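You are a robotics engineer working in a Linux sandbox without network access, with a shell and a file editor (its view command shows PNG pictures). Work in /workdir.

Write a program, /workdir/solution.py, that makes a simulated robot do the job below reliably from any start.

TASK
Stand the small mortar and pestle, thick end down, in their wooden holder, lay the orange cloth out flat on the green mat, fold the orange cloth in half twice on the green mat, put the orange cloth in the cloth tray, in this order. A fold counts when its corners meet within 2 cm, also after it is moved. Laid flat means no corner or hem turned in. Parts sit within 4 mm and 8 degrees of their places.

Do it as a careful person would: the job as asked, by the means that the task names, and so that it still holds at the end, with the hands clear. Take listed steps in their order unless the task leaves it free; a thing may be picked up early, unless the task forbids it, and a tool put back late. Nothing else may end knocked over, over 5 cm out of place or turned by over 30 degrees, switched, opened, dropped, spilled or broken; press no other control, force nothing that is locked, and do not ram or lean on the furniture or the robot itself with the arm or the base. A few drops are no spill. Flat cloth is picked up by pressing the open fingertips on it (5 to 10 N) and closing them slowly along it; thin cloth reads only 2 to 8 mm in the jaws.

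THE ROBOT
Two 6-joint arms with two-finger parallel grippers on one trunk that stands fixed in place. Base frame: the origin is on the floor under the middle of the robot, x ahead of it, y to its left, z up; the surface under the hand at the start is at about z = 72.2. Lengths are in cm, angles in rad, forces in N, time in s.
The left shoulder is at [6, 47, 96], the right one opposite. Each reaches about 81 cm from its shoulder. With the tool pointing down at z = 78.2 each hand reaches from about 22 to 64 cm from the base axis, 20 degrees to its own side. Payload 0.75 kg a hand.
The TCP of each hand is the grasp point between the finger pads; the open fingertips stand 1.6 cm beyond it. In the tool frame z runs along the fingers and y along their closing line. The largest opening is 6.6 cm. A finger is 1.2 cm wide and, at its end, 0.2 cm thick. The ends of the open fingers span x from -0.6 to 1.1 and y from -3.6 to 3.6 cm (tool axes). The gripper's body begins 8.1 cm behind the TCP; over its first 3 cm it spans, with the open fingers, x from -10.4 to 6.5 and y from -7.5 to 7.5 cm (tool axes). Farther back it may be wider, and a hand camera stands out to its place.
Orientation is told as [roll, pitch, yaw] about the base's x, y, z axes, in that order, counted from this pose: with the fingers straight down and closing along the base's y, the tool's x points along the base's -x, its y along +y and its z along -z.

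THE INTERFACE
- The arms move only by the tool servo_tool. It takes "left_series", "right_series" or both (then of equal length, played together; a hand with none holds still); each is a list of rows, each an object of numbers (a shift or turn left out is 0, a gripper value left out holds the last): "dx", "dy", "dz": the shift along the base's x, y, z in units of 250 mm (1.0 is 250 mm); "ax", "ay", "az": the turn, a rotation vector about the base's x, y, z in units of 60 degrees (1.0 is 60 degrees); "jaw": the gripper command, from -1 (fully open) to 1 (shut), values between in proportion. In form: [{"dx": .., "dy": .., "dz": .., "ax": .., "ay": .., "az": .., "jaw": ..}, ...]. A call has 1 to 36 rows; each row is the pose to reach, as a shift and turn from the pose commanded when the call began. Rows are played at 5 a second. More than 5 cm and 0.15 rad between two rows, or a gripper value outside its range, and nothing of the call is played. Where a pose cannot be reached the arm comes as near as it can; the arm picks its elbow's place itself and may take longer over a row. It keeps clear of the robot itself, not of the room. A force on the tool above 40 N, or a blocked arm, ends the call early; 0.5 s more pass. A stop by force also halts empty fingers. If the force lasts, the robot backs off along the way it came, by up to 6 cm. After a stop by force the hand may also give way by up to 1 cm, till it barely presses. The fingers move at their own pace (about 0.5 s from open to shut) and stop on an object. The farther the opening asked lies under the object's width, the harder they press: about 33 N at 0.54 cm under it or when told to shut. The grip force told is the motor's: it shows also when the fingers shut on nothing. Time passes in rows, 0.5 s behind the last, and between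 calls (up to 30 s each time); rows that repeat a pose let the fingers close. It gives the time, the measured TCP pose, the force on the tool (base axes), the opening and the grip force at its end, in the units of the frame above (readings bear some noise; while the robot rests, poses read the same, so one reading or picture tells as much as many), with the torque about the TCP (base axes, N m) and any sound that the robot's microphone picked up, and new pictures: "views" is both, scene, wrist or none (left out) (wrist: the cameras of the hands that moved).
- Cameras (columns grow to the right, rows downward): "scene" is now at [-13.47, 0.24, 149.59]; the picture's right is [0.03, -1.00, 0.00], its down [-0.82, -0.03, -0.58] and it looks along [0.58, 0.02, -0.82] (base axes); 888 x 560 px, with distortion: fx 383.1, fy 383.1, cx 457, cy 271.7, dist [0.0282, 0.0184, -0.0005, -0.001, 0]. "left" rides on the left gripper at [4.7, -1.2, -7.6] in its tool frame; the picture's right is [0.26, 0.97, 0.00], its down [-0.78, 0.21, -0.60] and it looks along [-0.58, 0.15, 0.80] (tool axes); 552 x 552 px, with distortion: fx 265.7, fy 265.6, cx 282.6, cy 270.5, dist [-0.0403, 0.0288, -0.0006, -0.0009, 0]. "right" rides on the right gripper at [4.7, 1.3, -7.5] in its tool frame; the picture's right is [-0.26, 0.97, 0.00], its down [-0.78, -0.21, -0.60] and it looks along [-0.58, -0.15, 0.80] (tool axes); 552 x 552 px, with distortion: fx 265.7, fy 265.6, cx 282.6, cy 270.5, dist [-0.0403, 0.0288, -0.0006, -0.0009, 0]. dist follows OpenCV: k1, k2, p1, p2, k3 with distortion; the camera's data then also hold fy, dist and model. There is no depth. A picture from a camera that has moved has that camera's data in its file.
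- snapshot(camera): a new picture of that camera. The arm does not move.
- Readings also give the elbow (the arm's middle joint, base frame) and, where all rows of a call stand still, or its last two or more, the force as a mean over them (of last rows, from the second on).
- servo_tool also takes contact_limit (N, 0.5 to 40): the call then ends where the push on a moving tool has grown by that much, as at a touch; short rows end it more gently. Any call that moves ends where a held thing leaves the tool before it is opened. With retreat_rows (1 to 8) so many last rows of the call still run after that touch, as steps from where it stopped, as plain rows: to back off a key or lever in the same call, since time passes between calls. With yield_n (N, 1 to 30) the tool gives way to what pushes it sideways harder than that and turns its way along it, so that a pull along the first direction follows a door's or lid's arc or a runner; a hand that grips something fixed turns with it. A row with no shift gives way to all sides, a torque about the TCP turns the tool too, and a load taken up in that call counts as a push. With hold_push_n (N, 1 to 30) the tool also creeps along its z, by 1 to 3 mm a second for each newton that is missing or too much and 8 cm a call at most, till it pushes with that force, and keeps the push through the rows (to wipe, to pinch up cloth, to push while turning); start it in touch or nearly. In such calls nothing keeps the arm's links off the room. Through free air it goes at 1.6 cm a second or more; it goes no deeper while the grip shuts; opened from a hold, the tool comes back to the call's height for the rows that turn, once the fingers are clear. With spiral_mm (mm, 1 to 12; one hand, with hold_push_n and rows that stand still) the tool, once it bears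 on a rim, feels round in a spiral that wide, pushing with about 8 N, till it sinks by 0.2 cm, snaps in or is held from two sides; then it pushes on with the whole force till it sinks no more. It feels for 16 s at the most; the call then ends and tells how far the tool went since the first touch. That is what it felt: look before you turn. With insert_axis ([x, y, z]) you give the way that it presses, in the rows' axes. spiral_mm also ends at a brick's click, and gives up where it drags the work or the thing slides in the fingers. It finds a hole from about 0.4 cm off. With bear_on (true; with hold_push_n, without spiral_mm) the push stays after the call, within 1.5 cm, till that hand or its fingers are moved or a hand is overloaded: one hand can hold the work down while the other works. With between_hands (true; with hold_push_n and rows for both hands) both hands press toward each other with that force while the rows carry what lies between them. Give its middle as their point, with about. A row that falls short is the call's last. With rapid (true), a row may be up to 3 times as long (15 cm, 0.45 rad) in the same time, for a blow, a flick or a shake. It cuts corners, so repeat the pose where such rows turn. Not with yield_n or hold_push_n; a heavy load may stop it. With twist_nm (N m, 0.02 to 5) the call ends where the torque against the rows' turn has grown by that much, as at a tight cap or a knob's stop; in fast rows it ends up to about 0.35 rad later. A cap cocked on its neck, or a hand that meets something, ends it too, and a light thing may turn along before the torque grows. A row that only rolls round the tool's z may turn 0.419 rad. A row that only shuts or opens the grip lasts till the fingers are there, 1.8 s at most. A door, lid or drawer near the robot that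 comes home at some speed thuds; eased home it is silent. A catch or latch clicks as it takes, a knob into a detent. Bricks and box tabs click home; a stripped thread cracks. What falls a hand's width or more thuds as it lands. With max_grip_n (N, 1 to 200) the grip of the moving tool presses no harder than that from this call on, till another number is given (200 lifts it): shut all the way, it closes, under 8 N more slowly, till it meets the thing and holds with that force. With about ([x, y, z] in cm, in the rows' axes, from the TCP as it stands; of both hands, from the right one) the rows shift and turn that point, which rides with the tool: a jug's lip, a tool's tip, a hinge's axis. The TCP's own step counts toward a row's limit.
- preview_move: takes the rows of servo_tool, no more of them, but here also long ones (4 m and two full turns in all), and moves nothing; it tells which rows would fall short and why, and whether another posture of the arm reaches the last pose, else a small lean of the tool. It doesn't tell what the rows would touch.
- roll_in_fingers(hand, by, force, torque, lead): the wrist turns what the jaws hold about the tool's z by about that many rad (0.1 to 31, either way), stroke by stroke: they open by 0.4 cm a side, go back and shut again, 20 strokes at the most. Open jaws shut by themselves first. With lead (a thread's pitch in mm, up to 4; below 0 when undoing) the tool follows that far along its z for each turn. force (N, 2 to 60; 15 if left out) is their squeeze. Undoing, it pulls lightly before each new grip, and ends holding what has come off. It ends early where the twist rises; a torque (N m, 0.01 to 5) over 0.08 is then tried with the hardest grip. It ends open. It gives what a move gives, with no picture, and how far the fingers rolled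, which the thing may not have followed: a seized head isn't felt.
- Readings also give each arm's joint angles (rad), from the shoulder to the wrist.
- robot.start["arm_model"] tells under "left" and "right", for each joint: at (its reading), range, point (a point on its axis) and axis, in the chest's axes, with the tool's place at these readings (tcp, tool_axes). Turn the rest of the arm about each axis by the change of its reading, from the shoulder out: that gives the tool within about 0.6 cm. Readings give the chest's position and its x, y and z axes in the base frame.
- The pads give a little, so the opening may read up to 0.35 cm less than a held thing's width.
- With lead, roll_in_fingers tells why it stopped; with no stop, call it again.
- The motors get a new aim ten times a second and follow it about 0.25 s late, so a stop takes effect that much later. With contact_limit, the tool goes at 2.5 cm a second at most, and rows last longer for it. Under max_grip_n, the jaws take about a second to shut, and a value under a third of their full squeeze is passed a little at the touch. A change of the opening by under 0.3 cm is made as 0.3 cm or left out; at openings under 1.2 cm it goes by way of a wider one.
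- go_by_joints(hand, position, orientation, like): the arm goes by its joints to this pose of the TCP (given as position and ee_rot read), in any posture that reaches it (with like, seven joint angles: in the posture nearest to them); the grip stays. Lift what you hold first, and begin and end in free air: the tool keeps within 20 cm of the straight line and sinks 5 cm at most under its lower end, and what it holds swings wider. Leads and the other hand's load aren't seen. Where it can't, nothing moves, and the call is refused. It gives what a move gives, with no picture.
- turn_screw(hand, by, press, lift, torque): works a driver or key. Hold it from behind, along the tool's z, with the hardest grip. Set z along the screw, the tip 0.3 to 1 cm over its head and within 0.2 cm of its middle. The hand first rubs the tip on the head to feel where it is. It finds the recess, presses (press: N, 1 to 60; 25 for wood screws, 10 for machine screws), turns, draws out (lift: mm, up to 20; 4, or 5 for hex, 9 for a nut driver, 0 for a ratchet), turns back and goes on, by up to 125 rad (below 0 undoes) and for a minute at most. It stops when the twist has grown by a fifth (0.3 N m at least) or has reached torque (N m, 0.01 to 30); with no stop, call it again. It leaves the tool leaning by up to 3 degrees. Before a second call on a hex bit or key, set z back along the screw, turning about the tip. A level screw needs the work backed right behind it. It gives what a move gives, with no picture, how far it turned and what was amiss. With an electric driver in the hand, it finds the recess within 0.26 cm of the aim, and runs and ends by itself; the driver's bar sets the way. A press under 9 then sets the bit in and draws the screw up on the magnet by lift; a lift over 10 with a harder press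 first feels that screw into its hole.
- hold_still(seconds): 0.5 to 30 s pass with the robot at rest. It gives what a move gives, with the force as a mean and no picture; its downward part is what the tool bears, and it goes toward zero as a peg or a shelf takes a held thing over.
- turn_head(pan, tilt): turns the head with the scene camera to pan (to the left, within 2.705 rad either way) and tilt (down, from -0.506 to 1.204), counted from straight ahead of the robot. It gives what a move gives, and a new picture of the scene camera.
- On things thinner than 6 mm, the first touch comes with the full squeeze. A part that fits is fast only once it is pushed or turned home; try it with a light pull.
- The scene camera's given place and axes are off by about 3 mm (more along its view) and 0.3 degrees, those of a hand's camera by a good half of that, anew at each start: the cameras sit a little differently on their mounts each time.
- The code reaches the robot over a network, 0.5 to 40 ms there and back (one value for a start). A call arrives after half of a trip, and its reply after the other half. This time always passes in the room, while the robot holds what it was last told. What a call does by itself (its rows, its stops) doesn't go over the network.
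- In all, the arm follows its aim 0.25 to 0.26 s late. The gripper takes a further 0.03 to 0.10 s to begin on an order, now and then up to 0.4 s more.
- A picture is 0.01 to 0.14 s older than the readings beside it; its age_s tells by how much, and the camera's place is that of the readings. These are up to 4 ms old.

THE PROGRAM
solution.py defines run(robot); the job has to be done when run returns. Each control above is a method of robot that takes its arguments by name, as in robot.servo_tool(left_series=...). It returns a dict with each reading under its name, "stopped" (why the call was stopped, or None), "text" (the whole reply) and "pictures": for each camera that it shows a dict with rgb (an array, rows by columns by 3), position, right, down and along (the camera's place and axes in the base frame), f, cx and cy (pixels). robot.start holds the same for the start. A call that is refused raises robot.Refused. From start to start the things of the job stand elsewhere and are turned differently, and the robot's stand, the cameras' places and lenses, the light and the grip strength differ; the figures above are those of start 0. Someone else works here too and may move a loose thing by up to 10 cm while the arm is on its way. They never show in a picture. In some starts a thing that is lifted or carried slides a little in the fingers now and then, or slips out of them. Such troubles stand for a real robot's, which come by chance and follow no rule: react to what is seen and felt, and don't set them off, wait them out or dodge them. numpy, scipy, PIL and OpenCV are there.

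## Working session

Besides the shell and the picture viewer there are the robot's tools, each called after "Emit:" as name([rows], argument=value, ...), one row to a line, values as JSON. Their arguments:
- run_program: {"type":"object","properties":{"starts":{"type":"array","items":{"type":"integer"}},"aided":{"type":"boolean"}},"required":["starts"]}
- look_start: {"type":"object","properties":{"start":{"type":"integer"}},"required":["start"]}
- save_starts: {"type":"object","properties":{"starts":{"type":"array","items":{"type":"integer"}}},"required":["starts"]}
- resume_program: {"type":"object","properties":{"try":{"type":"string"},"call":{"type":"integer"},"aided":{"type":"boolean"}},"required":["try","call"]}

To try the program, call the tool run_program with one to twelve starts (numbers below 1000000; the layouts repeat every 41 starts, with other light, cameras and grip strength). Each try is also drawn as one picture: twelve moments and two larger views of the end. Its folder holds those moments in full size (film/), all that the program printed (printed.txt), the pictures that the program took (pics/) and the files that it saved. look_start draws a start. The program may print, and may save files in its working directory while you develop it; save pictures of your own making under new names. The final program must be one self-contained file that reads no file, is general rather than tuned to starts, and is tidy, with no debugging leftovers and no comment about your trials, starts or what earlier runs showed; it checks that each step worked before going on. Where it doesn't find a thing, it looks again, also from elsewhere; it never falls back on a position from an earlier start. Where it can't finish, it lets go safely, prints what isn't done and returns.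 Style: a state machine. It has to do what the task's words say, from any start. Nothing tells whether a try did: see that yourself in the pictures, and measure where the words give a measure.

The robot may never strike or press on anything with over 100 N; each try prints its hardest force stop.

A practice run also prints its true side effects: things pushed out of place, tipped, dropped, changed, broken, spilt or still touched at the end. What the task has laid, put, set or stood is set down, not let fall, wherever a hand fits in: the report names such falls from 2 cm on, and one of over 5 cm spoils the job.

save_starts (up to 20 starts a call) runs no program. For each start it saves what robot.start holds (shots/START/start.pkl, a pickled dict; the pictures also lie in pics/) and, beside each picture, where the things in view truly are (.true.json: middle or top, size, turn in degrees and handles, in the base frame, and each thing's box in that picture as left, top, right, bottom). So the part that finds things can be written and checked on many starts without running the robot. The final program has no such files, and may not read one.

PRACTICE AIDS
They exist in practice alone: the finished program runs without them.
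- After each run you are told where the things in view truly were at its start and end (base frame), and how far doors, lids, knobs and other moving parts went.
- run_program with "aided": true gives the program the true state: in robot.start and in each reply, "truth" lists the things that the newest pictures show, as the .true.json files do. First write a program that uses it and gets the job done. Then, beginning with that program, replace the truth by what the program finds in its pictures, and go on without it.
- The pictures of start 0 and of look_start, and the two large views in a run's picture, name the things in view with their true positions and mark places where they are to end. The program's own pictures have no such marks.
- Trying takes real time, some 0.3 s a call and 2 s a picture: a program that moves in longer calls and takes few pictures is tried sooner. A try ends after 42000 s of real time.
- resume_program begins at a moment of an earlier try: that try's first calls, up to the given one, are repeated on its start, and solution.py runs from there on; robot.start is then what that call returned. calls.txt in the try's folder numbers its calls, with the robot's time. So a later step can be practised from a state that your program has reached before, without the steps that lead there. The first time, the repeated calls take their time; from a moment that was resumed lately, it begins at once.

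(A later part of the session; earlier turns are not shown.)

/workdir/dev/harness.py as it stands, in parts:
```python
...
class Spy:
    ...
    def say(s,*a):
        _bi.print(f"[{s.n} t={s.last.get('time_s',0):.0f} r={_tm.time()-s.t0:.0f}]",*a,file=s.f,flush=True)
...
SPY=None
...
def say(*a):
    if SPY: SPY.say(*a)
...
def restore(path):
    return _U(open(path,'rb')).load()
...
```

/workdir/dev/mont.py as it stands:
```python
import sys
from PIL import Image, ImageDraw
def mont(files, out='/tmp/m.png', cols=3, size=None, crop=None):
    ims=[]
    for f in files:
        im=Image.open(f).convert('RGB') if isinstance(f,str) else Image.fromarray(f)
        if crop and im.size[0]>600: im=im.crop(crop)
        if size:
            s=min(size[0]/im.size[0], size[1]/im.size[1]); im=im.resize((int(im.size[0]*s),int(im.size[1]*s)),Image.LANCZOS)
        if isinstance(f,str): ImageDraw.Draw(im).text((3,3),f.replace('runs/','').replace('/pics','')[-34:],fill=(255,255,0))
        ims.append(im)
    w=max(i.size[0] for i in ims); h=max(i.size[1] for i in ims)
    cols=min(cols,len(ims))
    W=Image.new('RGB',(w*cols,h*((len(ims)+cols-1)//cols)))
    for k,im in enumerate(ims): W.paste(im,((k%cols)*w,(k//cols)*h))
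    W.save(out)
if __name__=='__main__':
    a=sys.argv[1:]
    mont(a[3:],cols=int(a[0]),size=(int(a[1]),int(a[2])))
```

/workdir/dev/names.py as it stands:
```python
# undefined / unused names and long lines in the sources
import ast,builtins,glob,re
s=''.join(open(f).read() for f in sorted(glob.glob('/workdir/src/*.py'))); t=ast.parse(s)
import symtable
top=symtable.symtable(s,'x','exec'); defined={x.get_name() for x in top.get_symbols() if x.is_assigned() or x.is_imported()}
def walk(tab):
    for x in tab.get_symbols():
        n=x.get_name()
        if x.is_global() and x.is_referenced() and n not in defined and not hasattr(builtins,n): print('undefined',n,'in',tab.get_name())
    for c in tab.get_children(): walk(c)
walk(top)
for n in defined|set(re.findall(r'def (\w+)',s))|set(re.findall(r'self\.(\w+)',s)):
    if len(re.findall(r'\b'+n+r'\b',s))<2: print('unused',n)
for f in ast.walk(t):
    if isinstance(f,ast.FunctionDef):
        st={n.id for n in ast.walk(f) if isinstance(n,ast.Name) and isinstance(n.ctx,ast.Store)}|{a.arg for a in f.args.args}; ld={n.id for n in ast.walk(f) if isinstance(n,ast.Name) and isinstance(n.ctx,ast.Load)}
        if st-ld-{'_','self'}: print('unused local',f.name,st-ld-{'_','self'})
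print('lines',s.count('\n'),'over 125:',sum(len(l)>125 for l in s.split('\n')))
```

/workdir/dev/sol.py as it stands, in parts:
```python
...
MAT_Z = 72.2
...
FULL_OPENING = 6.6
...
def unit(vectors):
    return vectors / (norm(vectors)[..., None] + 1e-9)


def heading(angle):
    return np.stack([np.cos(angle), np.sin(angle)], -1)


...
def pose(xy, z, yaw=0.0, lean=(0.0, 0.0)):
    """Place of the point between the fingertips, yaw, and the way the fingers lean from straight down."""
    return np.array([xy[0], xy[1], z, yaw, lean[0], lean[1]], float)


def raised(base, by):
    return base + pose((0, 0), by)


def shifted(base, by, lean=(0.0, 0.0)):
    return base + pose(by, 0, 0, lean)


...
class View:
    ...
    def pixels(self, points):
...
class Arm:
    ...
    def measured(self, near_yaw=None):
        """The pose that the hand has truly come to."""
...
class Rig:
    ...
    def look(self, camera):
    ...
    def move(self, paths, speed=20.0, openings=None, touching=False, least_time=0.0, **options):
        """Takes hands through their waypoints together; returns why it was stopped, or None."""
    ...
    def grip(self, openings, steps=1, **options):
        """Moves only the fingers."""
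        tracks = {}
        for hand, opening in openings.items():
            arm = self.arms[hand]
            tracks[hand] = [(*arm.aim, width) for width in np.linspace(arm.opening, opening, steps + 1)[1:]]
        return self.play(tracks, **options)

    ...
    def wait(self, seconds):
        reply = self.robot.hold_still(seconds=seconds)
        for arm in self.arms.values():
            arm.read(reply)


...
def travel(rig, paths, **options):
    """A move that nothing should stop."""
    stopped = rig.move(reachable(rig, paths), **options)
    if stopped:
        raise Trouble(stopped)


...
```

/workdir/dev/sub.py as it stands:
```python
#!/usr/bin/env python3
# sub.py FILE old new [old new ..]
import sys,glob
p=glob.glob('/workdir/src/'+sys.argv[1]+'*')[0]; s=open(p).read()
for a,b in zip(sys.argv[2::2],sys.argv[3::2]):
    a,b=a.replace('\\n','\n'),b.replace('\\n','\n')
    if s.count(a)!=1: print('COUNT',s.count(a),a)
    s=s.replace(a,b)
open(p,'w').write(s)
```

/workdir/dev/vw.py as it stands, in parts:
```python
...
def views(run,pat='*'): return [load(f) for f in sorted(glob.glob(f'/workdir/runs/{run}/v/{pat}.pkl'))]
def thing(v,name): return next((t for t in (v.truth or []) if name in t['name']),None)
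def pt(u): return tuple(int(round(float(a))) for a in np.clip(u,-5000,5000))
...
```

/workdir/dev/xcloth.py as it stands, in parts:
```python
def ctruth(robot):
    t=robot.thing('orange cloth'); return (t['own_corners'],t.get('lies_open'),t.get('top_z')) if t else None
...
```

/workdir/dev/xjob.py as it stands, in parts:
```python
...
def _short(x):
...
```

```bash
cd /workdir && python3 dev/sub.py 80 '(9.2, 5.3, 0.6), (13.6, 1.8, 0.8)' '(9.4, 5.3, 0.6), (14.1, 1.8, 0.8)'
dev/b && python3 dev/names.py
```

```text
lines 2160 over 125: 7
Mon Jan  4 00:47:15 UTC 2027
```

Emit:
run_program(starts=[164,165,166,167,168,169,170,171,172,173,174,175], aided=true)

```text
start 164: the program ran to its end; ended at 948 s after 490 calls; force stops 0; side effects: none; picture: runs/094_start164/film.png
truly, at the start (base frame, cm): small cream mortar middle [32.1, 36.3, 73.7], turned 0.0 degrees; small cream pestle middle [24.6, 53.8, 75.5], turned 50.0 degrees; orange cloth middle [47.8, 42.5, 74.2], its own corners [[53.9, 39.0, 72.4], [45.2, 35.8, 72.1], [47.1, 39.7, 79.6], [51.4, 54.2, 72.1]], 23% lying open; green mat top [41.5, 8.0, 72.2], turned -90.0 degrees; cloth tray top [45.0, -24.5, 72.4], turned -90.0 degrees; wooden mortar holder middle [28.0, -23.5, 73.7], turned -90.0 degrees; cloth tray middle [45.0, -24.5, 73.2], turned -90.0 degrees
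truly, at the end (base frame, cm): small cream mortar middle [28.1, -19.0, 74.5], turned 1.0 degrees; small cream pestle middle [28.3, -28.1, 76.3], turned 60.0 degrees; orange cloth middle [39.4, 2.5, 72.3], its own corners [[55.0, -12.9, 72.4], [55.1, 17.8, 72.3], [23.8, 18.1, 72.3], [26.3, -10.4, 72.3]], 100% lying open; green mat top [41.5, 8.0, 72.2], turned -90.0 degrees; cloth tray top [45.0, -24.5, 72.4], turned -90.0 degrees; wooden mortar holder middle [28.2, -23.3, 73.7], turned -89.0 degrees; cloth tray middle [45.0, -24.5, 73.2], turned -90.0 degrees

start 165: the program ran to its end; ended at 1010 s after 522 calls; force stops 0; side effects: none; picture: runs/094_start165/film.png
truly, at the start (base frame, cm): small cream mortar middle [27.0, 35.4, 73.7], turned -101.0 degrees; small cream pestle middle [26.9, 50.8, 75.5], turned -38.0 degrees; orange cloth middle [40.0, 44.3, 74.1], its own corners [[47.2, 44.2, 72.1], [41.4, 35.3, 72.1], [36.5, 46.5, 77.0], [36.4, 57.1, 72.3]], 20% lying open; green mat top [36.5, 8.0, 72.2], turned -90.0 degrees; cloth tray top [40.0, -24.5, 72.4], turned -90.0 degrees; wooden mortar holder middle [23.0, -23.5, 73.7], turned -90.0 degrees; cloth tray middle [40.0, -24.5, 73.2], turned -90.0 degrees
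truly, at the end (base frame, cm): small cream mortar middle [23.1, -19.2, 74.5], turned -101.0 degrees; small cream pestle middle [23.2, -28.1, 76.3], turned -38.0 degrees; orange cloth middle [35.8, 7.2, 72.8], its own corners [[43.0, -10.1, 72.5], [47.1, 4.2, 73.7], [43.3, 17.8, 72.5], [43.4, 18.4, 74.0]], 46% lying open; green mat top [36.5, 8.0, 72.2], turned -90.0 degrees; cloth tray top [40.0, -24.5, 72.4], turned -90.0 degrees; wooden mortar holder middle [23.1, -23.4, 73.7], turned -90.0 degrees; cloth tray middle [40.0, -24.5, 73.2], turned -90.0 degrees

start 166: the program ran to its end; ended at 807 s after 433 calls; force stops 0; side effects: none; picture: runs/094_start166/film.png
truly, at the start (base frame, cm): small cream mortar middle [27.3, 23.6, 73.7], turned -104.0 degrees; small cream pestle middle [28.9, 34.0, 75.5], turned -71.0 degrees; orange cloth middle [34.4, 29.0, 74.3], its own corners [[40.5, 27.0, 72.3], [33.2, 20.1, 72.1], [30.8, 25.4, 75.9], [38.0, 41.0, 72.2]], 20% lying open; green mat top [36.5, -7.0, 72.2], turned -90.0 degrees; cloth tray top [40.0, -39.5, 72.4], turned -90.0 degrees; cloth tray middle [40.0, -39.5, 73.2], turned -90.0 degrees; wooden mortar holder middle [23.0, -38.5, 73.7], turned -90.0 degrees; leaflet middle [71.1, -4.0, 85.3], turned 90.0 degrees
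truly, at the end (base frame, cm): small cream mortar middle [23.4, -34.1, 74.5], turned -117.0 degrees; small cream pestle middle [23.2, -43.1, 76.3], turned -84.0 degrees; orange cloth middle [43.1, -5.6, 72.6], its own corners [[27.3, -20.0, 72.5], [31.0, 9.0, 74.4], [60.6, 5.1, 72.9], [58.0, -19.0, 72.3]], 87% lying open; green mat top [36.5, -7.0, 72.2], turned -90.0 degrees; cloth tray top [40.0, -39.5, 72.4], turned -90.0 degrees; wooden mortar holder middle [23.3, -38.4, 73.7], turned -91.0 degrees; cloth tray middle [40.0, -39.5, 73.2], turned -90.0 degrees

start 167: the program ran to its end; ended at 1166 s after 599 calls; force stops 0; side effects: none; picture: runs/094_start167/film.png
truly, at the start (base frame, cm): small cream mortar middle [28.4, 29.6, 73.7], turned -89.0 degrees; small cream pestle middle [23.9, 39.4, 75.5], turned 176.0 degrees; orange cloth middle [39.2, 35.7, 73.8], its own corners [[44.5, 31.4, 72.1], [35.0, 28.9, 72.1], [39.9, 28.5, 78.1], [44.3, 47.7, 72.1]], 26% lying open; green mat top [36.5, 3.0, 72.2], turned -90.0 degrees; cloth tray top [40.0, -29.5, 72.4], turned -90.0 degrees; wooden mortar holder middle [23.0, -28.5, 73.7], turned -90.0 degrees; cloth tray middle [40.0, -29.5, 73.2], turned -90.0 degrees
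truly, at the end (base frame, cm): small cream mortar middle [22.9, -24.4, 74.5], turned -90.0 degrees; small cream pestle middle [22.8, -33.5, 76.3], turned 179.0 degrees; orange cloth middle [34.3, 0.1, 72.5], its own corners [[42.1, 15.1, 72.7], [42.4, -15.1, 72.4], [42.0, -15.0, 72.3], [41.1, 15.5, 72.3]], 51% lying open; green mat top [36.5, 3.0, 72.2], turned -90.0 degrees; cloth tray top [40.0, -29.5, 72.4], turned -90.0 degrees; wooden mortar holder middle [22.8, -28.7, 73.7], turned -90.0 degrees; cloth tray middle [40.0, -29.5, 73.2], turned -90.0 degrees

start 168: the program ran to its end; ended at 1079 s after 590 calls; force stops 0; side effects: none; picture: runs/094_start168/film.png
truly, at the start (base frame, cm): small cream mortar middle [26.1, 21.5, 73.7], turned -74.0 degrees; small cream pestle middle [25.9, 34.0, 75.5], turned -40.0 degrees; orange cloth middle [39.8, 30.0, 74.7], its own corners [[46.4, 27.0, 72.1], [39.9, 20.6, 72.2], [38.6, 25.5, 78.8], [38.2, 43.9, 72.1]], 18% lying open; green mat top [36.5, -7.0, 72.2], turned -90.0 degrees; cloth tray top [40.0, -39.5, 72.4], turned -90.0 degrees
truly, at the end (base frame, cm): small cream mortar middle [22.9, -34.2, 74.5], turned -74.0 degrees; small cream pestle middle [22.9, -43.1, 76.3], turned -39.0 degrees; orange cloth middle [41.3, -41.0, 72.8], its own corners [[34.0, -33.3, 72.9], [33.8, -33.9, 73.0], [34.3, -33.1, 72.5], [34.2, -33.3, 72.6]], 26% lying open; green mat top [36.5, -7.0, 72.2], turned -90.0 degrees; cloth tray top [40.1, -39.8, 72.4], turned -90.0 degrees; wooden mortar holder middle [23.0, -38.4, 73.7], turned -90.0 degrees; cloth tray middle [40.1, -39.8, 73.2], turned -90.0 degrees

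start 169: the program ran to its end; ended at 527 s after 339 calls; force stops 0; side effects: none; picture: runs/094_start169/film.png
truly, at the start (base frame, cm): small cream mortar middle [25.4, 21.0, 73.7], turned -96.0 degrees; small cream pestle middle [25.1, 28.3, 75.5], turned -97.0 degrees; orange cloth middle [40.5, 25.7, 73.9], its own corners [[45.3, 21.0, 72.3], [36.0, 20.7, 72.1], [41.4, 18.0, 77.3], [47.0, 36.7, 72.1]], 27% lying open; green mat top [36.5, -7.0, 72.2], turned -90.0 degrees; cloth tray top [40.0, -39.5, 72.4], turned -90.0 degrees
truly, at the end (base frame, cm): small cream mortar middle [23.0, -34.1, 74.5], turned -96.0 degrees; small cream pestle middle [23.0, -43.2, 76.3], turned -96.0 degrees; orange cloth middle [39.8, -40.2, 72.7], its own corners [[32.2, -33.2, 73.7], [32.6, -32.1, 72.6], [32.7, -32.2, 72.8], [32.5, -32.0, 73.0]], 26% lying open; green mat top [36.5, -7.0, 72.2], turned -90.0 degrees; cloth tray top [40.0, -39.5, 72.4], turned -90.0 degrees; wooden mortar holder middle [23.0, -38.4, 73.7], turned -90.0 degrees; cloth tray middle [40.0, -39.5, 73.2], turned -90.0 degrees

start 170: the program ran to its end; ended at 972 s after 515 calls; force stops 0; side effects: none; picture: runs/094_start170/film.png
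truly, at the start (base frame, cm): small cream mortar middle [33.3, 34.3, 73.7], turned -107.0 degrees; small cream pestle middle [25.7, 46.7, 75.5], turned 114.0 degrees; orange cloth middle [46.1, 40.1, 74.2], its own corners [[52.3, 38.0, 72.2], [44.3, 33.7, 72.1], [43.5, 42.2, 75.4], [45.5, 54.4, 72.1]], 21% lying open; green mat top [41.5, 8.0, 72.2], turned -90.0 degrees; cloth tray top [45.0, -24.5, 72.4], turned -90.0 degrees; wooden mortar holder middle [28.0, -23.5, 73.7], turned -90.0 degrees; cloth tray middle [45.0, -24.5, 73.2], turned -90.0 degrees
truly, at the end (base frame, cm): small cream mortar middle [28.3, -19.3, 74.5], turned -109.0 degrees; small cream pestle middle [28.0, -28.3, 76.3], turned 114.0 degrees; orange cloth middle [45.2, -26.2, 72.9], its own corners [[37.3, -19.1, 72.7], [38.6, -18.5, 73.6], [38.2, -18.8, 73.8], [37.3, -18.7, 72.5]], 26% lying open; green mat top [41.5, 8.0, 72.2], turned -90.0 degrees; cloth tray top [45.0, -24.5, 72.4], turned -90.0 degrees; wooden mortar holder middle [28.2, -23.5, 73.7], turned -90.0 degrees; cloth tray middle [45.0, -24.5, 73.2], turned -90.0 degrees

start 171: the program ran to its end; ended at 889 s after 477 calls; force stops 0; side effects: none; picture: runs/094_start171/film.png
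truly, at the start (base frame, cm): small cream mortar middle [26.0, 38.3, 73.7], turned -70.0 degrees; small cream pestle middle [26.4, 50.8, 75.5], turned -6.0 degrees; orange cloth middle [48.7, 43.8, 74.2], its own corners [[54.7, 39.8, 72.1], [46.8, 34.9, 72.1], [44.1, 41.0, 77.0], [53.9, 55.8, 72.1]], 22% lying open; green mat top [41.5, 8.0, 72.2], turned -90.0 degrees; cloth tray top [45.0, -24.5, 72.4], turned -90.0 degrees; wooden mortar holder middle [28.0, -23.5, 73.7], turned -90.0 degrees; cloth tray middle [45.0, -24.5, 73.2], turned -90.0 degrees
truly, at the end (base frame, cm): small cream mortar middle [28.1, -19.0, 74.5], turned -69.0 degrees; small cream pestle middle [28.3, -28.1, 76.3], turned -3.0 degrees; orange cloth middle [45.6, -24.9, 72.9], its own corners [[37.9, -17.0, 72.5], [37.9, -18.8, 74.0], [37.9, -17.8, 73.2], [38.6, -17.2, 73.3]], 26% lying open; green mat top [41.5, 8.0, 72.2], turned -90.0 degrees; cloth tray top [45.0, -24.5, 72.4], turned -90.0 degrees; wooden mortar holder middle [28.1, -23.3, 73.7], turned -89.0 degrees; cloth tray middle [45.0, -24.5, 73.2], turned -90.0 degrees

start 172: the program ran to its end; ended at 951 s after 512 calls; force stops 0; side effects: none; picture: runs/094_start172/film.png
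truly, at the start (base frame, cm): small cream mortar middle [32.5, 35.2, 73.7], turned -96.0 degrees; small cream pestle middle [27.6, 46.5, 75.5], turned 39.0 degrees; orange cloth middle [47.3, 43.9, 74.1], its own corners [[53.7, 40.7, 72.5], [46.0, 34.6, 72.1], [45.0, 45.0, 78.5], [51.3, 57.1, 72.2]], 22% lying open; green mat top [41.5, 8.0, 72.2], turned -90.0 degrees; cloth tray top [45.0, -24.5, 72.4], turned -90.0 degrees; wooden mortar holder middle [28.0, -23.5, 73.7], turned -90.0 degrees; cloth tray middle [45.0, -24.5, 73.2], turned -90.0 degrees
truly, at the end (base frame, cm): small cream mortar middle [28.1, -19.0, 74.5], turned -95.0 degrees; small cream pestle middle [28.1, -28.0, 76.3], turned 37.0 degrees; orange cloth middle [45.2, -24.9, 72.9], its own corners [[37.8, -17.5, 72.8], [37.3, -18.5, 73.3], [37.5, -16.9, 72.5], [37.8, -17.2, 72.7]], 27% lying open; green mat top [41.5, 8.0, 72.2], turned -90.0 degrees; cloth tray top [45.0, -24.5, 72.4], turned -90.0 degrees; wooden mortar holder middle [28.1, -23.3, 73.7], turned -90.0 degrees; cloth tray middle [45.0, -24.5, 73.2], turned -90.0 degrees

start 173: the program ran to its end; ended at 991 s after 521 calls; force stops 0; side effects: none; picture: runs/094_start173/film.png
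truly, at the start (base frame, cm): small cream mortar middle [31.2, 35.5, 73.7], turned -95.0 degrees; small cream pestle middle [24.6, 34.8, 75.5], turned -112.0 degrees; orange cloth middle [47.7, 41.5, 73.9], its own corners [[53.8, 38.5, 72.3], [44.0, 34.8, 72.1], [42.8, 40.3, 76.3], [53.7, 51.7, 72.1]], 20% lying open; green mat top [41.5, 8.0, 72.2], turned -90.0 degrees; cloth tray top [45.0, -24.5, 72.4], turned -90.0 degrees; wooden mortar holder middle [28.0, -23.5, 73.7], turned -90.0 degrees; cloth tray middle [45.0, -24.5, 73.2], turned -90.0 degrees
truly, at the end (base frame, cm): small cream mortar middle [28.1, -19.4, 74.5], turned -90.0 degrees; small cream pestle middle [28.3, -28.4, 76.3], turned -119.0 degrees; orange cloth middle [37.6, 3.8, 73.1], its own corners [[45.9, -8.7, 73.1], [44.8, -8.8, 72.8], [43.9, 5.9, 72.4], [44.9, 19.7, 73.1]], 45% lying open; green mat top [41.5, 8.0, 72.2], turned -90.0 degrees; cloth tray top [45.0, -24.5, 72.4], turned -90.0 degrees; wooden mortar holder middle [28.1, -23.6, 73.7], turned -89.0 degrees; cloth tray middle [45.0, -24.5, 73.2], turned -90.0 degrees

start 174: the program ran to its end; ended at 1015 s after 533 calls; force stops 0; side effects: none; picture: runs/094_start174/film.png
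truly, at the start (base frame, cm): small cream mortar middle [25.7, 35.1, 73.7], turned -73.0 degrees; small cream pestle middle [45.6, 34.0, 75.5], turned -92.0 degrees; orange cloth middle [40.1, 44.7, 74.1], its own corners [[46.8, 42.3, 72.5], [38.5, 37.4, 72.1], [37.8, 44.1, 79.0], [44.4, 56.1, 72.1]], 22% lying open; green mat top [41.5, 8.0, 72.2], turned -90.0 degrees; cloth tray top [45.0, -24.5, 72.4], turned -90.0 degrees; wooden mortar holder middle [28.0, -23.5, 73.7], turned -90.0 degrees; cloth tray middle [45.0, -24.5, 73.2], turned -90.0 degrees
truly, at the end (base frame, cm): small cream mortar middle [27.9, -19.3, 74.5], turned -72.0 degrees; small cream pestle middle [28.0, -28.4, 76.3], turned -91.0 degrees; orange cloth middle [34.6, 3.9, 72.5], its own corners [[41.5, 19.7, 72.8], [41.0, 19.3, 72.6], [42.2, -11.1, 72.9], [43.8, -10.2, 73.5]], 50% lying open; green mat top [41.5, 8.0, 72.2], turned -90.0 degrees; cloth tray top [45.0, -24.5, 72.4], turned -90.0 degrees; wooden mortar holder middle [27.9, -23.5, 73.7], turned -90.0 degrees; cloth tray middle [45.0, -24.5, 73.2], turned -90.0 degrees

start 175: the program ran to its end; ended at 675 s after 400 calls; force stops 0; side effects: none; picture: runs/094_start175/film.png
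truly, at the start (base frame, cm): small cream mortar middle [26.0, 36.5, 73.7], turned -98.0 degrees; small cream pestle middle [34.3, 55.0, 75.5], turned -49.0 degrees; orange cloth middle [47.7, 42.7, 74.0], its own corners [[52.3, 38.8, 72.2], [43.6, 35.4, 72.1], [51.7, 35.9, 77.2], [53.9, 51.6, 72.1]], 26% lying open; green mat top [41.5, 8.0, 72.2], turned -90.0 degrees; cloth tray top [45.0, -24.5, 72.4], turned -90.0 degrees; wooden mortar holder middle [28.0, -23.5, 73.7], turned -90.0 degrees; cloth tray middle [45.0, -24.5, 73.2], turned -90.0 degrees
truly, at the end (base frame, cm): small cream mortar middle [28.1, -19.2, 74.5], turned -97.0 degrees; small cream pestle middle [28.2, -28.2, 76.3], turned -50.0 degrees; orange cloth middle [45.0, -25.1, 72.9], its own corners [[39.6, -17.1, 73.3], [37.2, -17.3, 73.3], [37.4, -17.2, 73.2], [37.5, -18.5, 73.1]], 25% lying open; green mat top [41.5, 8.0, 72.2], turned -90.0 degrees; cloth tray top [45.0, -24.5, 72.4], turned -90.0 degrees; wooden mortar holder middle [28.1, -23.4, 73.7], turned -90.0 degrees; cloth tray middle [45.0, -24.5, 73.2], turned -90.0 degrees
```

```bash
cd /workdir; python3 dev/seq.py '094*'; cd dev; python3 f5.py '094*' | cut -c1-150
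```

```text
164 r=2624: sv r s r s 23 D 35 S D 63 S S 72 S S 97 M@234 99 M@247 97 S S 95 M@283 99 F1@309 [0.5/0.4] [1.7/0.4] S 98 M@358 99 M@377 97 S S 97 M@413 99 F1@425 [0.6/1.6] [1.9/1.6] S 97 M@474 100 S CUT
165 r=2835: sv r s r s 20 D 54 S 62 S S 87 M@227 92 S S 94 M@275 91 S S 97 M@321 99 F1@339 [2.3/2.2] [2.0/2.2] S 45 S 49 S 95 M@426 99 M@446 99 F1@464 [1.1/2.1] [2.1/2.1] S 46 S CUT
166 r=2522: sv r s r s 20 D !the fingers do not get hold of the cloth! 23 D 41 S D 33 S 51 S 43 S 51 D 28 S 42 S 27 S 92 M@333 97 M@354 98 S S 92 M@383 95 M@398 95 S S S !the cloth is not where it was! 87 M@423 87 D CUT
167 r=3207: sv r !the mortar is not where it was! sv r s r s 26 D 55 S 98 M@215 100 F1@233 [3.0/2.7] [1.5/2.7] S 99 M@287 100 F1@305 [2.3/2.6] [0.9/2.6] S 48 S 48 S 88 M@392 84 S 98 M@455 98 M@475 99 M@495 100 S S S 97 M@541 98 F1@559 [1.6/1.1] [0.5/1.1] S CUT
168 r=3318: sv r s r s 18 D 36 S 47 S 97 F1@225 [1.1/1.1] [0.5/1.1] F2@268 [3.0/2.2] D 27 S D 37 S 54 S 96 M@385 98 F1@404 [1.4/2.5] [2.4/2.5] S 98 F1@466 [0.7/0.5] [0.4/0.5] F2@506 [1.2/1.0] T@560 =1.1 H end
169 r=1387: sv r s r s 27 D 40 S 56 S 99 F1@221 [0.5/1.0] [0.6/1.0] F2@261 [1.4/1.9] T@309 =1.6 H end
170 r=2802: sv r s r s 21 D 43 S 77 S S 98 M@222 100 F1@239 [4.8/1.1] [1.3/1.1] S 45 S 91 M@303 89 S S 89 M@342 96 M@374 97 M@389 97 F1@395 [0.8/0.9] [0.9/0.9] F2@431 [1.4/1.6] T@485 =1.7 H end
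171 r=2707: sv r s r s 22 D 40 S 80 S S 83 S S 89 M@237 94 F1@253 [1.5/1.2] [1.2/1.2] S 40 S D 40 S 61 S 97 M@348 99 F1@357 [1.0/1.3] [1.0/1.3] F2@399 [1.4/2.2] T@447 =2.3 H end
172 r=3084: sv r s r s 22 D !the fingers do not get hold of the cloth! 27 D 43 S D 42 S 59 S S 81 S S 72 S 88 M@316 87 S 96 M@380 99 F1@395 [0.7/0.8] [1.3/0.8] F2@436 [1.4/1.5] T@482 =1.8 H end
173 r=2848: sv r s r s 20 D 35 S 41 S 92 M@222 94 S S S 98 M@268 100 F1@284 [2.8/1.8] [1.2/1.8] S 96 M@338 100 M@351 99 S S 96 M@386 99 F1@398 [1.6/1.1] [0.9/1.1] S 99 F1@455 [1.9/1.8] [0.3/1.8] S 43 S 45 S CUT
174 r=2998: sv r s r s 22 D 30 S D 41 S 62 S 50 S 66 D 48 S 97 F1@286 [1.4/1.2] [0.6/1.2] S 97 F1@334 [1.4/2.2] [2.5/2.2] S 96 M@388 99 S S 96 M@418 99 F1@430 [2.0/3.4] [1.4/3.4] S 97 M@479 97 M@492 98 F1@499 [0.4/1.9] [2.2/1.9] S CUT
175 r=1998: sv r s r s 26 D 43 S D 31 S D 30 S D 39 S 74 S !the right hand cannot reach [60.2 -6.7 73.! 96 M@281 99 F1@288 [0.9/0.7] [0.7/0.7] F2@322 [1.2/2.6] T@370 =2.5 H end
final(x y z) | held-hand x | drag x | iron x | bottom moved after look1, look2 | seen1 err, seen2 err (vs final)
f1 164@318 L (-0.1 -0.3  0.2) ( 1.0  1.4  1.1)  1.0 -0.2 ( 0.0 -0.2) ( 0.3  0.1)
f1 164@318 R ( 0.2  0.3  0.0) (-0.0 -2.3  0.1)  2.1  0.3 ( 0.8  0.0) ( 0.5  0.1)
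f1 164@434 L ( 0.1  0.7  0.1) ( 0.8  0.6  1.1)  0.9  0.1 ( 0.1  0.1) (-0.0  0.3)
f1 164@434 R ( 1.3  0.6 -0.7) ( 0.6 -1.1  0.9)  0.7 -0.4 ( 0.0 -0.1) ( 1.4  0.2)
f1 165@354 L ( 1.1 -1.0 -0.5) (-1.0  1.8 -0.7)  1.1  0.0 (-0.4  0.0) ( 2.2 -0.1)
f1 165@354 R (-1.6 -1.0  1.1) ( 0.9 -1.1  1.3)  0.7  0.2 ( 0.7 -0.1) ( 0.0 -0.3)
f1 165@479 L (-0.3 -1.2  1.7) (-0.2  2.0  0.3)  1.2  1.4 ( 0.0  0.2) ( 0.6  0.1)
f1 165@479 R ( 1.5  1.1  0.5) ( 0.5 -1.2  0.8)  1.2  0.9 ( 0.0  0.5) ( 0.9 -0.1)
f1 167@248 L ( 2.5 -1.1 -0.2) ( 0.4  1.3  0.7)  2.9 -0.1 ( 0.3 -0.1) ( 1.3  0.1)
f1 167@248 R ( 1.5  0.4  0.9) (-0.7 -0.8  0.0)  2.8  0.2 ( 0.2 -0.2) ( 0.5 -0.1)
f1 167@320 L (-1.6 -0.8  1.9) (-0.3  1.0  0.1)  0.1  1.1 (-0.1  0.1) ( 1.2 -0.8)
f1 167@320 R ( 0.6  0.1  0.0) (-0.0 -1.9  0.7)  2.1  0.3 ( 0.4  0.5) ( 0.7 -0.4)
f1 167@574 L ( 1.0 -0.4  0.4) ( 0.5  2.7  0.3)  0.3  0.0 ( 0.0 -0.2) ( 1.7 -0.0)
f1 167@574 R ( 0.4 -0.1  0.1) ( 0.3 -1.4  0.9)  0.8  0.0 ( 0.3 -0.1) ( 0.5 -0.1)
f1 168@240 L ( 0.7 -0.9  0.1) ( 0.4  1.7  0.1)  1.5  0.0 (-0.4  0.0) ( 0.4 -0.3)
f1 168@240 R (-0.1  0.1  0.3) ( 0.9 -0.6  0.7)  1.0  0.0 ( 0.7 -0.1) (-0.8 -0.2)
f1 168@419 L ( 0.9 -0.2  0.8) (-0.1  1.4 -0.3)  2.0  0.4 ( 0.3  0.0) (-0.2  0.1)
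f1 168@419 R ( 2.5  0.2  0.0) ( 1.1 -0.9  0.7)  2.6  0.0 ( 0.0 -0.1) (-0.0 -0.7)
f1 168@481 L ( 0.0  0.3  0.2) ( 0.6  2.5  0.6)  1.6  0.2 ( 0.0  0.3) ( 0.4  0.2)
f1 168@481 R ( 0.1  0.4  0.2) ( 1.4 -0.6  1.1)  0.4 -0.1 ( 0.2  0.0) (-0.2  0.0)
f1 169@236 L (-0.2  0.1  0.7) ( 0.1  0.6  1.1)  1.8 -0.3 ( 0.7 -0.2) ( 0.3  0.4)
f1 169@236 R ( 0.0  0.4  0.9) (-0.5 -2.1 -0.0)  0.7 -0.4 (-0.2 -0.4) ( 1.3  0.7)
f1 170@248 L (-0.7 -0.3 -0.3) ( 0.7  1.1  0.5)  2.2  0.5 ( 0.6  0.3) (-0.1 -0.1)
f1 170@248 R ( 0.4  0.9  0.4) ( 0.6 -1.6  0.5)  1.0 -0.2 (-0.1 -0.3) ( 1.0 -0.3)
f1 170@404 L ( 0.0 -0.6  0.7) ( 1.2  1.2  1.1)  1.5  0.2 ( 0.0  0.0) ( 0.2 -0.2)
f1 170@404 R ( 0.4  0.3  0.5) ( 0.8 -2.2  0.4)  1.0 -0.2 ( 0.2 -0.2) (-0.1 -0.3)
f1 171@262 L ( 0.9 -0.8  0.1) ( 1.5  0.8  1.0)  1.2 -0.2 (-0.1 -0.2) (-0.3 -0.0)
f1 171@262 R ( 0.1 -0.4  0.1) ( 1.4 -1.3  0.8)  2.1  0.2 ( 1.6  0.4) (-1.9 -0.5)
f1 171@372 L ( 0.0  0.2  0.7) ( 1.3  2.0  0.8)  1.8  0.2 ( 0.4  0.1) (-0.6  0.4)
f1 171@372 R (-0.8  0.4  0.9) ( 1.6 -1.0  1.2)  1.2 -0.2 (-0.1 -0.2) (-0.5 -0.2)
f1 172@410 L (-0.4  0.0  0.3) ( 1.0  0.6  0.7)  0.1  0.3 ( 0.5  0.3) (-0.6  0.2)
f1 172@410 R (-0.3  0.7  0.2) ( 1.4 -1.0  1.2)  1.4 -0.3 (-0.1 -0.1) (-0.2 -0.5)
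f1 173@299 L ( 1.3 -1.2 -0.4) (-0.1  0.9  0.6)  2.9  0.0 ( 0.2  0.4) ( 1.7 -0.4)
f1 173@299 R (-0.7  0.2  1.0) (-0.1 -1.7  0.8)  1.1 -0.1 ( 0.0 -0.4) ( 1.3  0.0)
f1 173@407 L ( 0.9 -0.7  0.0) (-0.4  0.8  0.2)  1.3  0.1 (-0.4  0.7) ( 2.2 -0.6)
f1 173@407 R ( 0.1  0.2  1.1) (-0.7 -1.3 -0.4)  2.9  0.4 ( 1.3 -0.2) (-0.5 -0.2)
f1 173@464 L ( 1.3 -0.7  1.0) (-0.8  1.1  0.0)  2.8  0.4 ( 0.1 -0.1) ( 1.3 -0.4)
f1 173@464 R ( 0.5 -0.2  0.2) ( 0.2 -1.3  0.9)  0.7 -0.2 ( 0.0  0.3) ( 0.6 -0.8)
f1 174@295 L ( 0.7 -0.1  1.0) (-0.4  1.6 -0.1)  0.9  0.1 ( 0.1 -0.3) ( 1.0 -0.0)
f1 174@295 R ( 0.3  0.0  0.3) ( 0.7 -1.2  1.1)  0.2 -0.1 ( 0.2  0.3) ( 0.7  0.1)
f1 174@349 L ( 0.6  0.2  0.7) (-0.3  1.2  0.0)  2.3  0.5 ( 1.7  0.1) (-0.6 -0.4)
f1 174@349 R ( 2.0  0.9  0.5) ( 0.4 -1.4  0.8)  1.9  0.0 (-0.5 -0.3) ( 1.0 -0.2)
f1 174@439 L ( 0.8  0.9  0.6) (-0.3  1.6 -0.0)  2.9  0.4 ( 1.9  0.0) (-1.1  0.1)
f1 174@439 R ( 3.3  0.7 -0.4) ( 0.3 -1.5  0.8)  1.9  0.1 (-0.5  0.2) ( 1.9  0.1)
f1 174@508 L ( 0.5  0.4  0.2) ( 0.5  0.9  0.7)  0.7  0.1 ( 0.0  0.4) ( 0.4 -0.2)
f1 174@508 R ( 1.6  0.9  0.6) (-0.3 -1.0 -0.2)  2.8  0.3 ( 0.7  0.0) ( 0.3  0.3)
f1 175@297 L (-0.5  0.5 -0.2) ( 1.1  1.5  0.9)  0.5  0.0 ( 0.0  0.7) (-0.2  0.5)
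f1 175@297 R ( 0.5  0.2  0.0) ( 0.9 -1.8  1.0)  0.9  0.0 ( 0.2  0.1) ( 0.8  0.3)
f2 168@299 rel bottom: 2nd (-0.1 -0.1) tops (-2.1  0.0  0.7) (-1.9 -0.1  0.3) held ( 1.4  2.7  1.4) ( 1.7  2.8  0.8) bottom moved (-0.2 -0.4) seen ( 0
f2 168@543 rel bottom: 2nd (-0.2  0.3) tops (-0.1  0.4  0.5) (-0.6  0.7  0.5) held ( 2.2  3.9  0.6) ( 1.7  3.9  0.3) bottom moved (-0.2 -0.2) seen ( 1
f2 169@292 rel bottom: 2nd (-0.3  0.1) tops (-0.1  0.3  0.4) (-1.2  0.8  1.3) held ( 2.2  3.0  0.9) ( 1.5  3.3  1.4) bottom moved ( 0.9 -0.9) seen (-0
f2 170@468 rel bottom: 2nd (-0.4  0.2) tops ( 0.7 -0.6  1.0) ( 0.3 -0.2  1.2) held ( 1.7  2.9  1.7) ( 1.5  3.3  1.8) bottom moved ( 0.0 -0.5) seen ( 0
f2 171@430 rel bottom: 2nd (-0.3 -0.8) tops (-0.8  0.0  0.7) (-1.4  0.0  1.7) held ( 2.4  3.1  1.1) ( 1.5  3.4  1.7) bottom moved ( 0.3 -0.1) seen (-0
f2 172@465 rel bottom: 2nd (-0.6 -0.2) tops (-0.3  0.1  0.3) (-1.1  0.7  0.7) held ( 2.7  3.8  1.0) ( 2.3  4.1  0.7) bottom moved ( 0.7 -0.2) seen (-1
f2 175@353 rel bottom: 2nd ( 0.3 -0.3) tops ( 0.4 -2.4  0.1) (-0.7 -0.1  0.0) held ( 1.5  0.6  1.6) ( 1.9  2.4 -0.2) bottom moved ( 0.8 -0.6) seen (-0
```

```bash
cd /workdir
cat dev/harness.py dev/xcloth.py dev/xjob.py | cut -c1-220; cat dev/vw.py
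```

```text
# ---- development harness
import pickle as _pk, time as _tm, os as _os, glob as _gl, builtins as _bi, traceback as _tb
np.set_printoptions(precision=2, suppress=True, linewidth=200)
class Spy:
    def __init__(s, robot):
        s._r=robot; s.start=robot.start; s.Refused=robot.Refused; s.n=0; s.last=robot.start; s.truth=robot.start.get('truth')
        s.f=open('log.txt','w'); s.t0=_tm.time(); _os.makedirs('v',exist_ok=True); s.rig=None
    def say(s,*a):
        _bi.print(f"[{s.n} t={s.last.get('time_s',0):.0f} r={_tm.time()-s.t0:.0f}]",*a,file=s.f,flush=True)
    def __getattr__(s,name):
        def call(**kw):
            s.n+=1
            rep=getattr(s._r,name)(**kw); s.last={**s.last,'truth':None,**rep}
            if rep.get('truth'): s.truth=rep['truth']
            if rep.get('stopped'): s.say('STOPPED',rep['stopped'])
            for l in rep['text'].split('\n'):
                if not l.startswith(('taken','stopped in','stops so','time_s','left_','right_','chest','head','left joints','right joints')) and l.strip(): s.say('TEXT',l[:200])
            with open('trace.txt','a') as f:
                _bi.print(s.n,name,rep.get('time_s'),*[f"| {h[0]} {rep.get(h+'_position')} F{rep.get(h+'_contact_force')} w{rep.get(h+'_grip_width')}" for h in HANDS if h+'_series' in kw],kw.get('camera',''),file=f)
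            return rep
        return call
    def thing(s,name):
        return next((t for t in (s.truth or []) if name in t['name']),None)
SPY=None
NOTHING=None
def say(*a):
    if SPY: SPY.say(*a)
_look=Rig.look
def _spy_look(self,camera):
    v=_look(self,camera)
    d=dict(v.__dict__); d['rgb']=cv2.imencode('.png',v.rgb[...,::-1],[cv2.IMWRITE_PNG_COMPRESSION,1])[1]
    d['truth']=SPY.last.get('truth'); d['hands']={h:(a.measured(),a.width) for h,a in self.arms.items()}
    _pk.dump(d,open(f'v/{SPY.n:03d}_{camera}.pkl','wb'))
    return v
Rig.look=_spy_look
class _P(_pk.Pickler):
    def persistent_id(s,o):
        if isinstance(o,Spy): return 'SPY'
        if '<locals>' in getattr(o,'__qualname__',''): return 'NOTHING'
        if isinstance(o,Piece): return o.name.upper()
        if isinstance(o,type) and globals().get(o.__name__) is o and o.__module__==Rig.__module__: return o.__name__
class _U(_pk.Unpickler):
    def persistent_load(s,k): return globals()[k]
def _key(rep): return '%s_%s_%s'%(*[ '%.0f'%sum(x*w for x,w in zip(rep[h+'_position'],(1,1,1))) for h in HANDS], '%.3f'%rep['head pan, tilt'][0])
def checkpoint(obj,tag):
    _os.makedirs('ck',exist_ok=True)
    _P(open(f'ck/{SPY.n:03d}.pkl','wb')).dump(obj); say('checkpoint',tag)
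def restore(path):
    return _U(open(path,'rb')).load()
def run(robot):
    global SPY
    SPY=Spy(robot)
    try: main(SPY)
    except Exception:
        say(_tb.format_exc()[-900:]); _bi.print(_tb.format_exc()[-90:])
    say('end')
def ctruth(robot):
    t=robot.thing('orange cloth'); return (t['own_corners'],t.get('lies_open'),t.get('top_z')) if t else None
def make_bench(mat):
    b=Bench(mat)
    b.boxes['tray']=(mat[:2]+(3.5,-32.5),0,(10.3,10.5),74.5)
    b.boxes['holder']=(mat[:2]+(-13.5,-31.5),0,(4,8.5),80)
    return b
START=int(_os.getcwd().split('start')[-1].split('_')[0])
RUN=int(_os.path.basename(_os.getcwd())[:3])
import functools as _ft
def _short(x):
    if isinstance(x,np.ndarray): return x.round(2).ravel().tolist() if x.size<13 else f'<{len(x)}>'
    if isinstance(x,(list,tuple)): return [_short(y) for y in x] if len(x)<9 else '..'
    if isinstance(x,Piece): return x.name
    if isinstance(x,dict): return {_short(k):_short(y) for k,y in x.items()}
    if isinstance(x,(float,np.floating)): return round(float(x),2)
    if isinstance(x,Pinch): return ('P',x.hand[0],_short(x.spot),_short(x.out),_short(x.lean),x.facing)
    if isinstance(x,(Rig,Bench,View,Job)): return ''
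    return getattr(x,'__name__',x)
def _watch(name,after=None):
    f=globals()[name]
    def g(*a,**k):
        r=f(*a,**k); say(' ',name,*[_short(x) for x in a if not isinstance(x,dict)],'->',_short(r),after(a) if after else ''); return r
    globals()[name]=g
_ws=lambda a:[x.width for x in a[0].arms.values()]
def _rel(rig,hand):
    t=ctruth(SPY)
    if not t: return None
    m=rig.arms[hand].measured(); d=np.array(t[0])-m[:3]; i=np.argmin(norm(d))
    return (int(i),(d[i]@tool_axes(m)).round(1).tolist()) if norm(d[i])<8 else None
_rels=lambda a:[(h[0],a[0].arms[h].width,_rel(a[0],h)) for h in a[1]]
_watch('tip_near'); _watch('slip_out',lambda a:ctruth(SPY)); _watch('left_behind'); _watch('twirl'); _watch('iron'); _watch('slide'); _watch('take_hems'); _watch('carry',_rels)
_watch('work_fingers',lambda a:(_rels(a),[round(p.__self__.bite,2) for p in a[1].values() if hasattr(p,'__self__')]))
_see=Job.see_cloth
def _see2(self,*a,**k):
    o=_see(self,*a,**k); m=''
    try: c=rectangle_of(o); m=_short([side_lengths(c),depth_inside(o,c)])
    except Exception: pass
    say('LOOK',round(area_of(o)),m,ctruth(SPY)); return o
Job.see_cloth=_see2
_watch('tucks_of')
def probe(rig):
    for n in (8,3,200):
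        rig.grip(dict.fromkeys(HANDS,0.0),steps=4,max_grip_n=n); say('probe',n,_ws([rig]))
def pairs(c):
    c=np.array(c); o=np.argsort(c[:,2],kind='stable'); out=[]
    for i in o:
        j=next(j for j in o if norm(c[i]-c[j])<9)
        if j!=i: out.append((int(i),int(j),*(c[i]-c[j]).round(1).tolist()))
    return out,round(float(max(norm(a-b) for a in c for b in c if norm(a-b)<9)),1)
def _see3(self,*a):
    o=_see2(self,*a); t=ctruth(SPY)
    if t and t[1]<0.6 and t[2]<75.5: say('PAIRS',*pairs(t[0]))
    return o
Job.see_cloth=_see3
_watch('layer_ends'); _watch('corner_gap',lambda a:ctruth(SPY) and pairs(ctruth(SPY)[0])); _watch('corner_turned_in',lambda a:ctruth(SPY))
import sys,pickle,glob,os
sys.path.insert(0,'/workdir/dev')
from sol import *
import sol
from mont import mont
np.set_printoptions(precision=2, suppress=True, linewidth=200)
def load(f):
    d=pickle.load(open(f,'rb')); v=View.__new__(View); v.__dict__.update(d)
    v.rgb=np.ascontiguousarray(cv2.imdecode(d['rgb'],1)[...,::-1]); v.name=f.split('runs/')[-1].replace('/v/',' ').replace('.pkl','').replace('start','s'); return v
def views(run,pat='*'): return [load(f) for f in sorted(glob.glob(f'/workdir/runs/{run}/v/{pat}.pkl'))]
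def thing(v,name): return next((t for t in (v.truth or []) if name in t['name']),None)
def pt(u): return tuple(int(round(float(a))) for a in np.clip(u,-5000,5000))
def shown(v,im=None,mark=True):
    im=v.rgb.copy() if im is None else im
    t=thing(v,'orange cloth')
    if t and mark:
        for i,u in enumerate(v.pixels(t['own_corners'])): cv2.circle(im,pt(u),2 if v.tool is None else 4,[(255,0,0),(0,0,255),(255,255,255),(255,0,255)][i],1)
    if v.tool is None:
        c=v.pixels([40,0,84]); r=v.focal[0]*0.42
        im=cv2.getRectSubPix(im,(int(2*r),int(2*r)),tuple(map(float,c))); im=cv2.resize(im,(552,552),interpolation=cv2.INTER_CUBIC)
    cv2.putText(im,v.name,(4,540),0,0.7,(255,255,0),2); return im
class _U(pickle.Unpickler):
    def persistent_load(s,k): return None if k in('SPY','NOTHING') else getattr(sol,k)
def ck(run,n): return _U(open(glob.glob(f'/workdir/runs/{run}/ck/{n:03d}.pkl')[0],'rb')).load()
if __name__=='__main__':
    cols,size=int(sys.argv[1]),int(sys.argv[2])
    vs=[v for a in sys.argv[3:] for v in views(*a.split(':'))]
    mont([shown(v) for v in vs],cols=cols,size=(size,size))
```

```bash
cd /workdir && for s in 168 169 170 171 172 175; do grep -h 'corner_gap' runs/094_start$s/log.txt | tail -1 | cut -c1-20; done; ls runs/094_start175/v | tail -22 | tr '\n' ' '
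```

```text
[560 t=1026 r=3152] 
[309 t=470 r=1133]  
[485 t=915 r=2599]  
[447 t=832 r=2565]  
[482 t=890 r=2887]  
[370 t=619 r=1821]  
328_scene.pkl 330_right.pkl 337_left.pkl 339_left.pkl 341_left.pkl 343_left.pkl 351_scene.pkl 353_left.pkl 355_left.pkl 356_right.pkl 362_scene.pkl 368_scene.pkl 370_left.pkl 372_scene.pkl 373_scene.pkl 379_scene.pkl 381_right.pkl 390_scene.pkl 392_right.pkl 394_right.pkl 396_right.pkl 398_right.pkl 
```

```bash
cd /workdir/dev && cat > c1.py <<'E'
from vw import *
ims=[]
for a in sys.argv[3:]:
    for v in views(*a.split(':')):
        t=thing(v,'orange cloth'); c=np.array(t['own_corners']); u=v.pixels(c); m=np.median(u,0); h=110 if v.tool is not None else 30
        S=int(sys.argv[2]); k=S/(2*h)
        im=cv2.resize(cv2.getRectSubPix(v.rgb,(2*h,2*h),tuple(map(float,m))),(S,S),interpolation=cv2.INTER_CUBIC)
        for i in range(4): cv2.circle(im,pt((u[i]-m)*k+S/2),3,[(255,0,0),(0,0,255),(255,255,255),(255,0,255)][i],1)
        cv2.putText(im,v.name,(4,S-8),0,0.5,(255,255,0),1); ims.append(im)
mont(ims,cols=int(sys.argv[1]),size=(S,S))
E
python3 c1.py 3 400 094_start168:560* 094_start169:309* 094_start170:485* 094_start171:447* 094_start172:482* 094_start175:370*
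```

```text
(no output)
```

View /tmp/m.png

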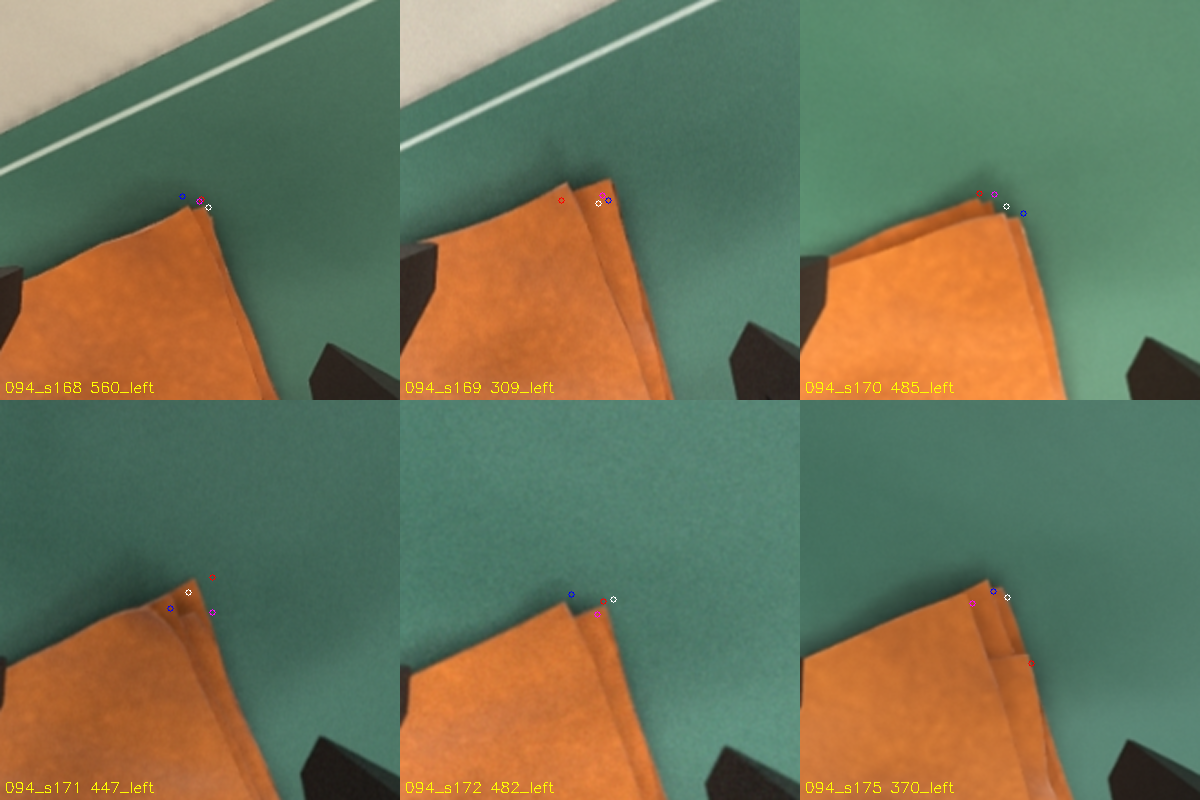

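```bash
cd /workdir && cat > dev/e39.py <<'E'
def main(robot):
    job,name=restore('/workdir/runs/094_start169/ck/309.pkl'); rig=job.rig
    def C():
        rig.look('left'); return np.array(ctruth(SPY)[0])
    c=C(); k=int(np.argmax(c[:,2])); b=int(np.argmin(c[:,2])); say('RES start',_short(c-c[b]),k)
    d=unit(np.array([1.,1.]))
    def side():
        for yaw in (-0.785,-1.57):
            p=pose(c[b,:2]-1.5*heading(yaw),MAT_Z+3,yaw,0.8*heading(yaw))
            travel(rig,{'left':[raised(rig.arms['left'].goal,1),raised(p,2),p]},openings={'left':FULL_OPENING}); rig.wait(0.5); rig.look('left')
    side()
    rig.wait(20); c=C(); say('RES wait',_short(c-c[b]))
    def press(inside,force,secs):
        nonlocal c
        p=pose(c[k,:2]-inside*d,MAT_Z+0.8,-0.785)
        travel(rig,{'left':raised(p,5)},openings={'left':0.0})
        rig.move({'left':[raised(shifted(p,-1.0*d),1.5),raised(p,0.1)]},speed=4,touching=True)
        for _ in range(int(np.ceil(secs/5))): rig.grip({'left':0.0},steps=int(min(secs,5)*5),hold_push_n=force,bear_on=True)
        cc=C(); say('RES   pressed',_short(cc[k]-cc[b]),_short(rig.arms['left'].measured()[:3]-cc[b]),rig.arms['left'].force)
        travel(rig,{'left':raised(p,4)},speed=5); travel(rig,{'left':raised(p,5)},openings={'left':4.0})
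        c=C(); say('RES',inside,force,secs,_short(c[k]-c[b]))
    press(0.3,3,2); press(0.3,3,20); press(0.5,12,5); press(1.7,12,5); press(3.3,12,5); press(1.0,20,10)
    side()
E
dev/b dev/e39.py
```

```text
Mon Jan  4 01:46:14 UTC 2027
```

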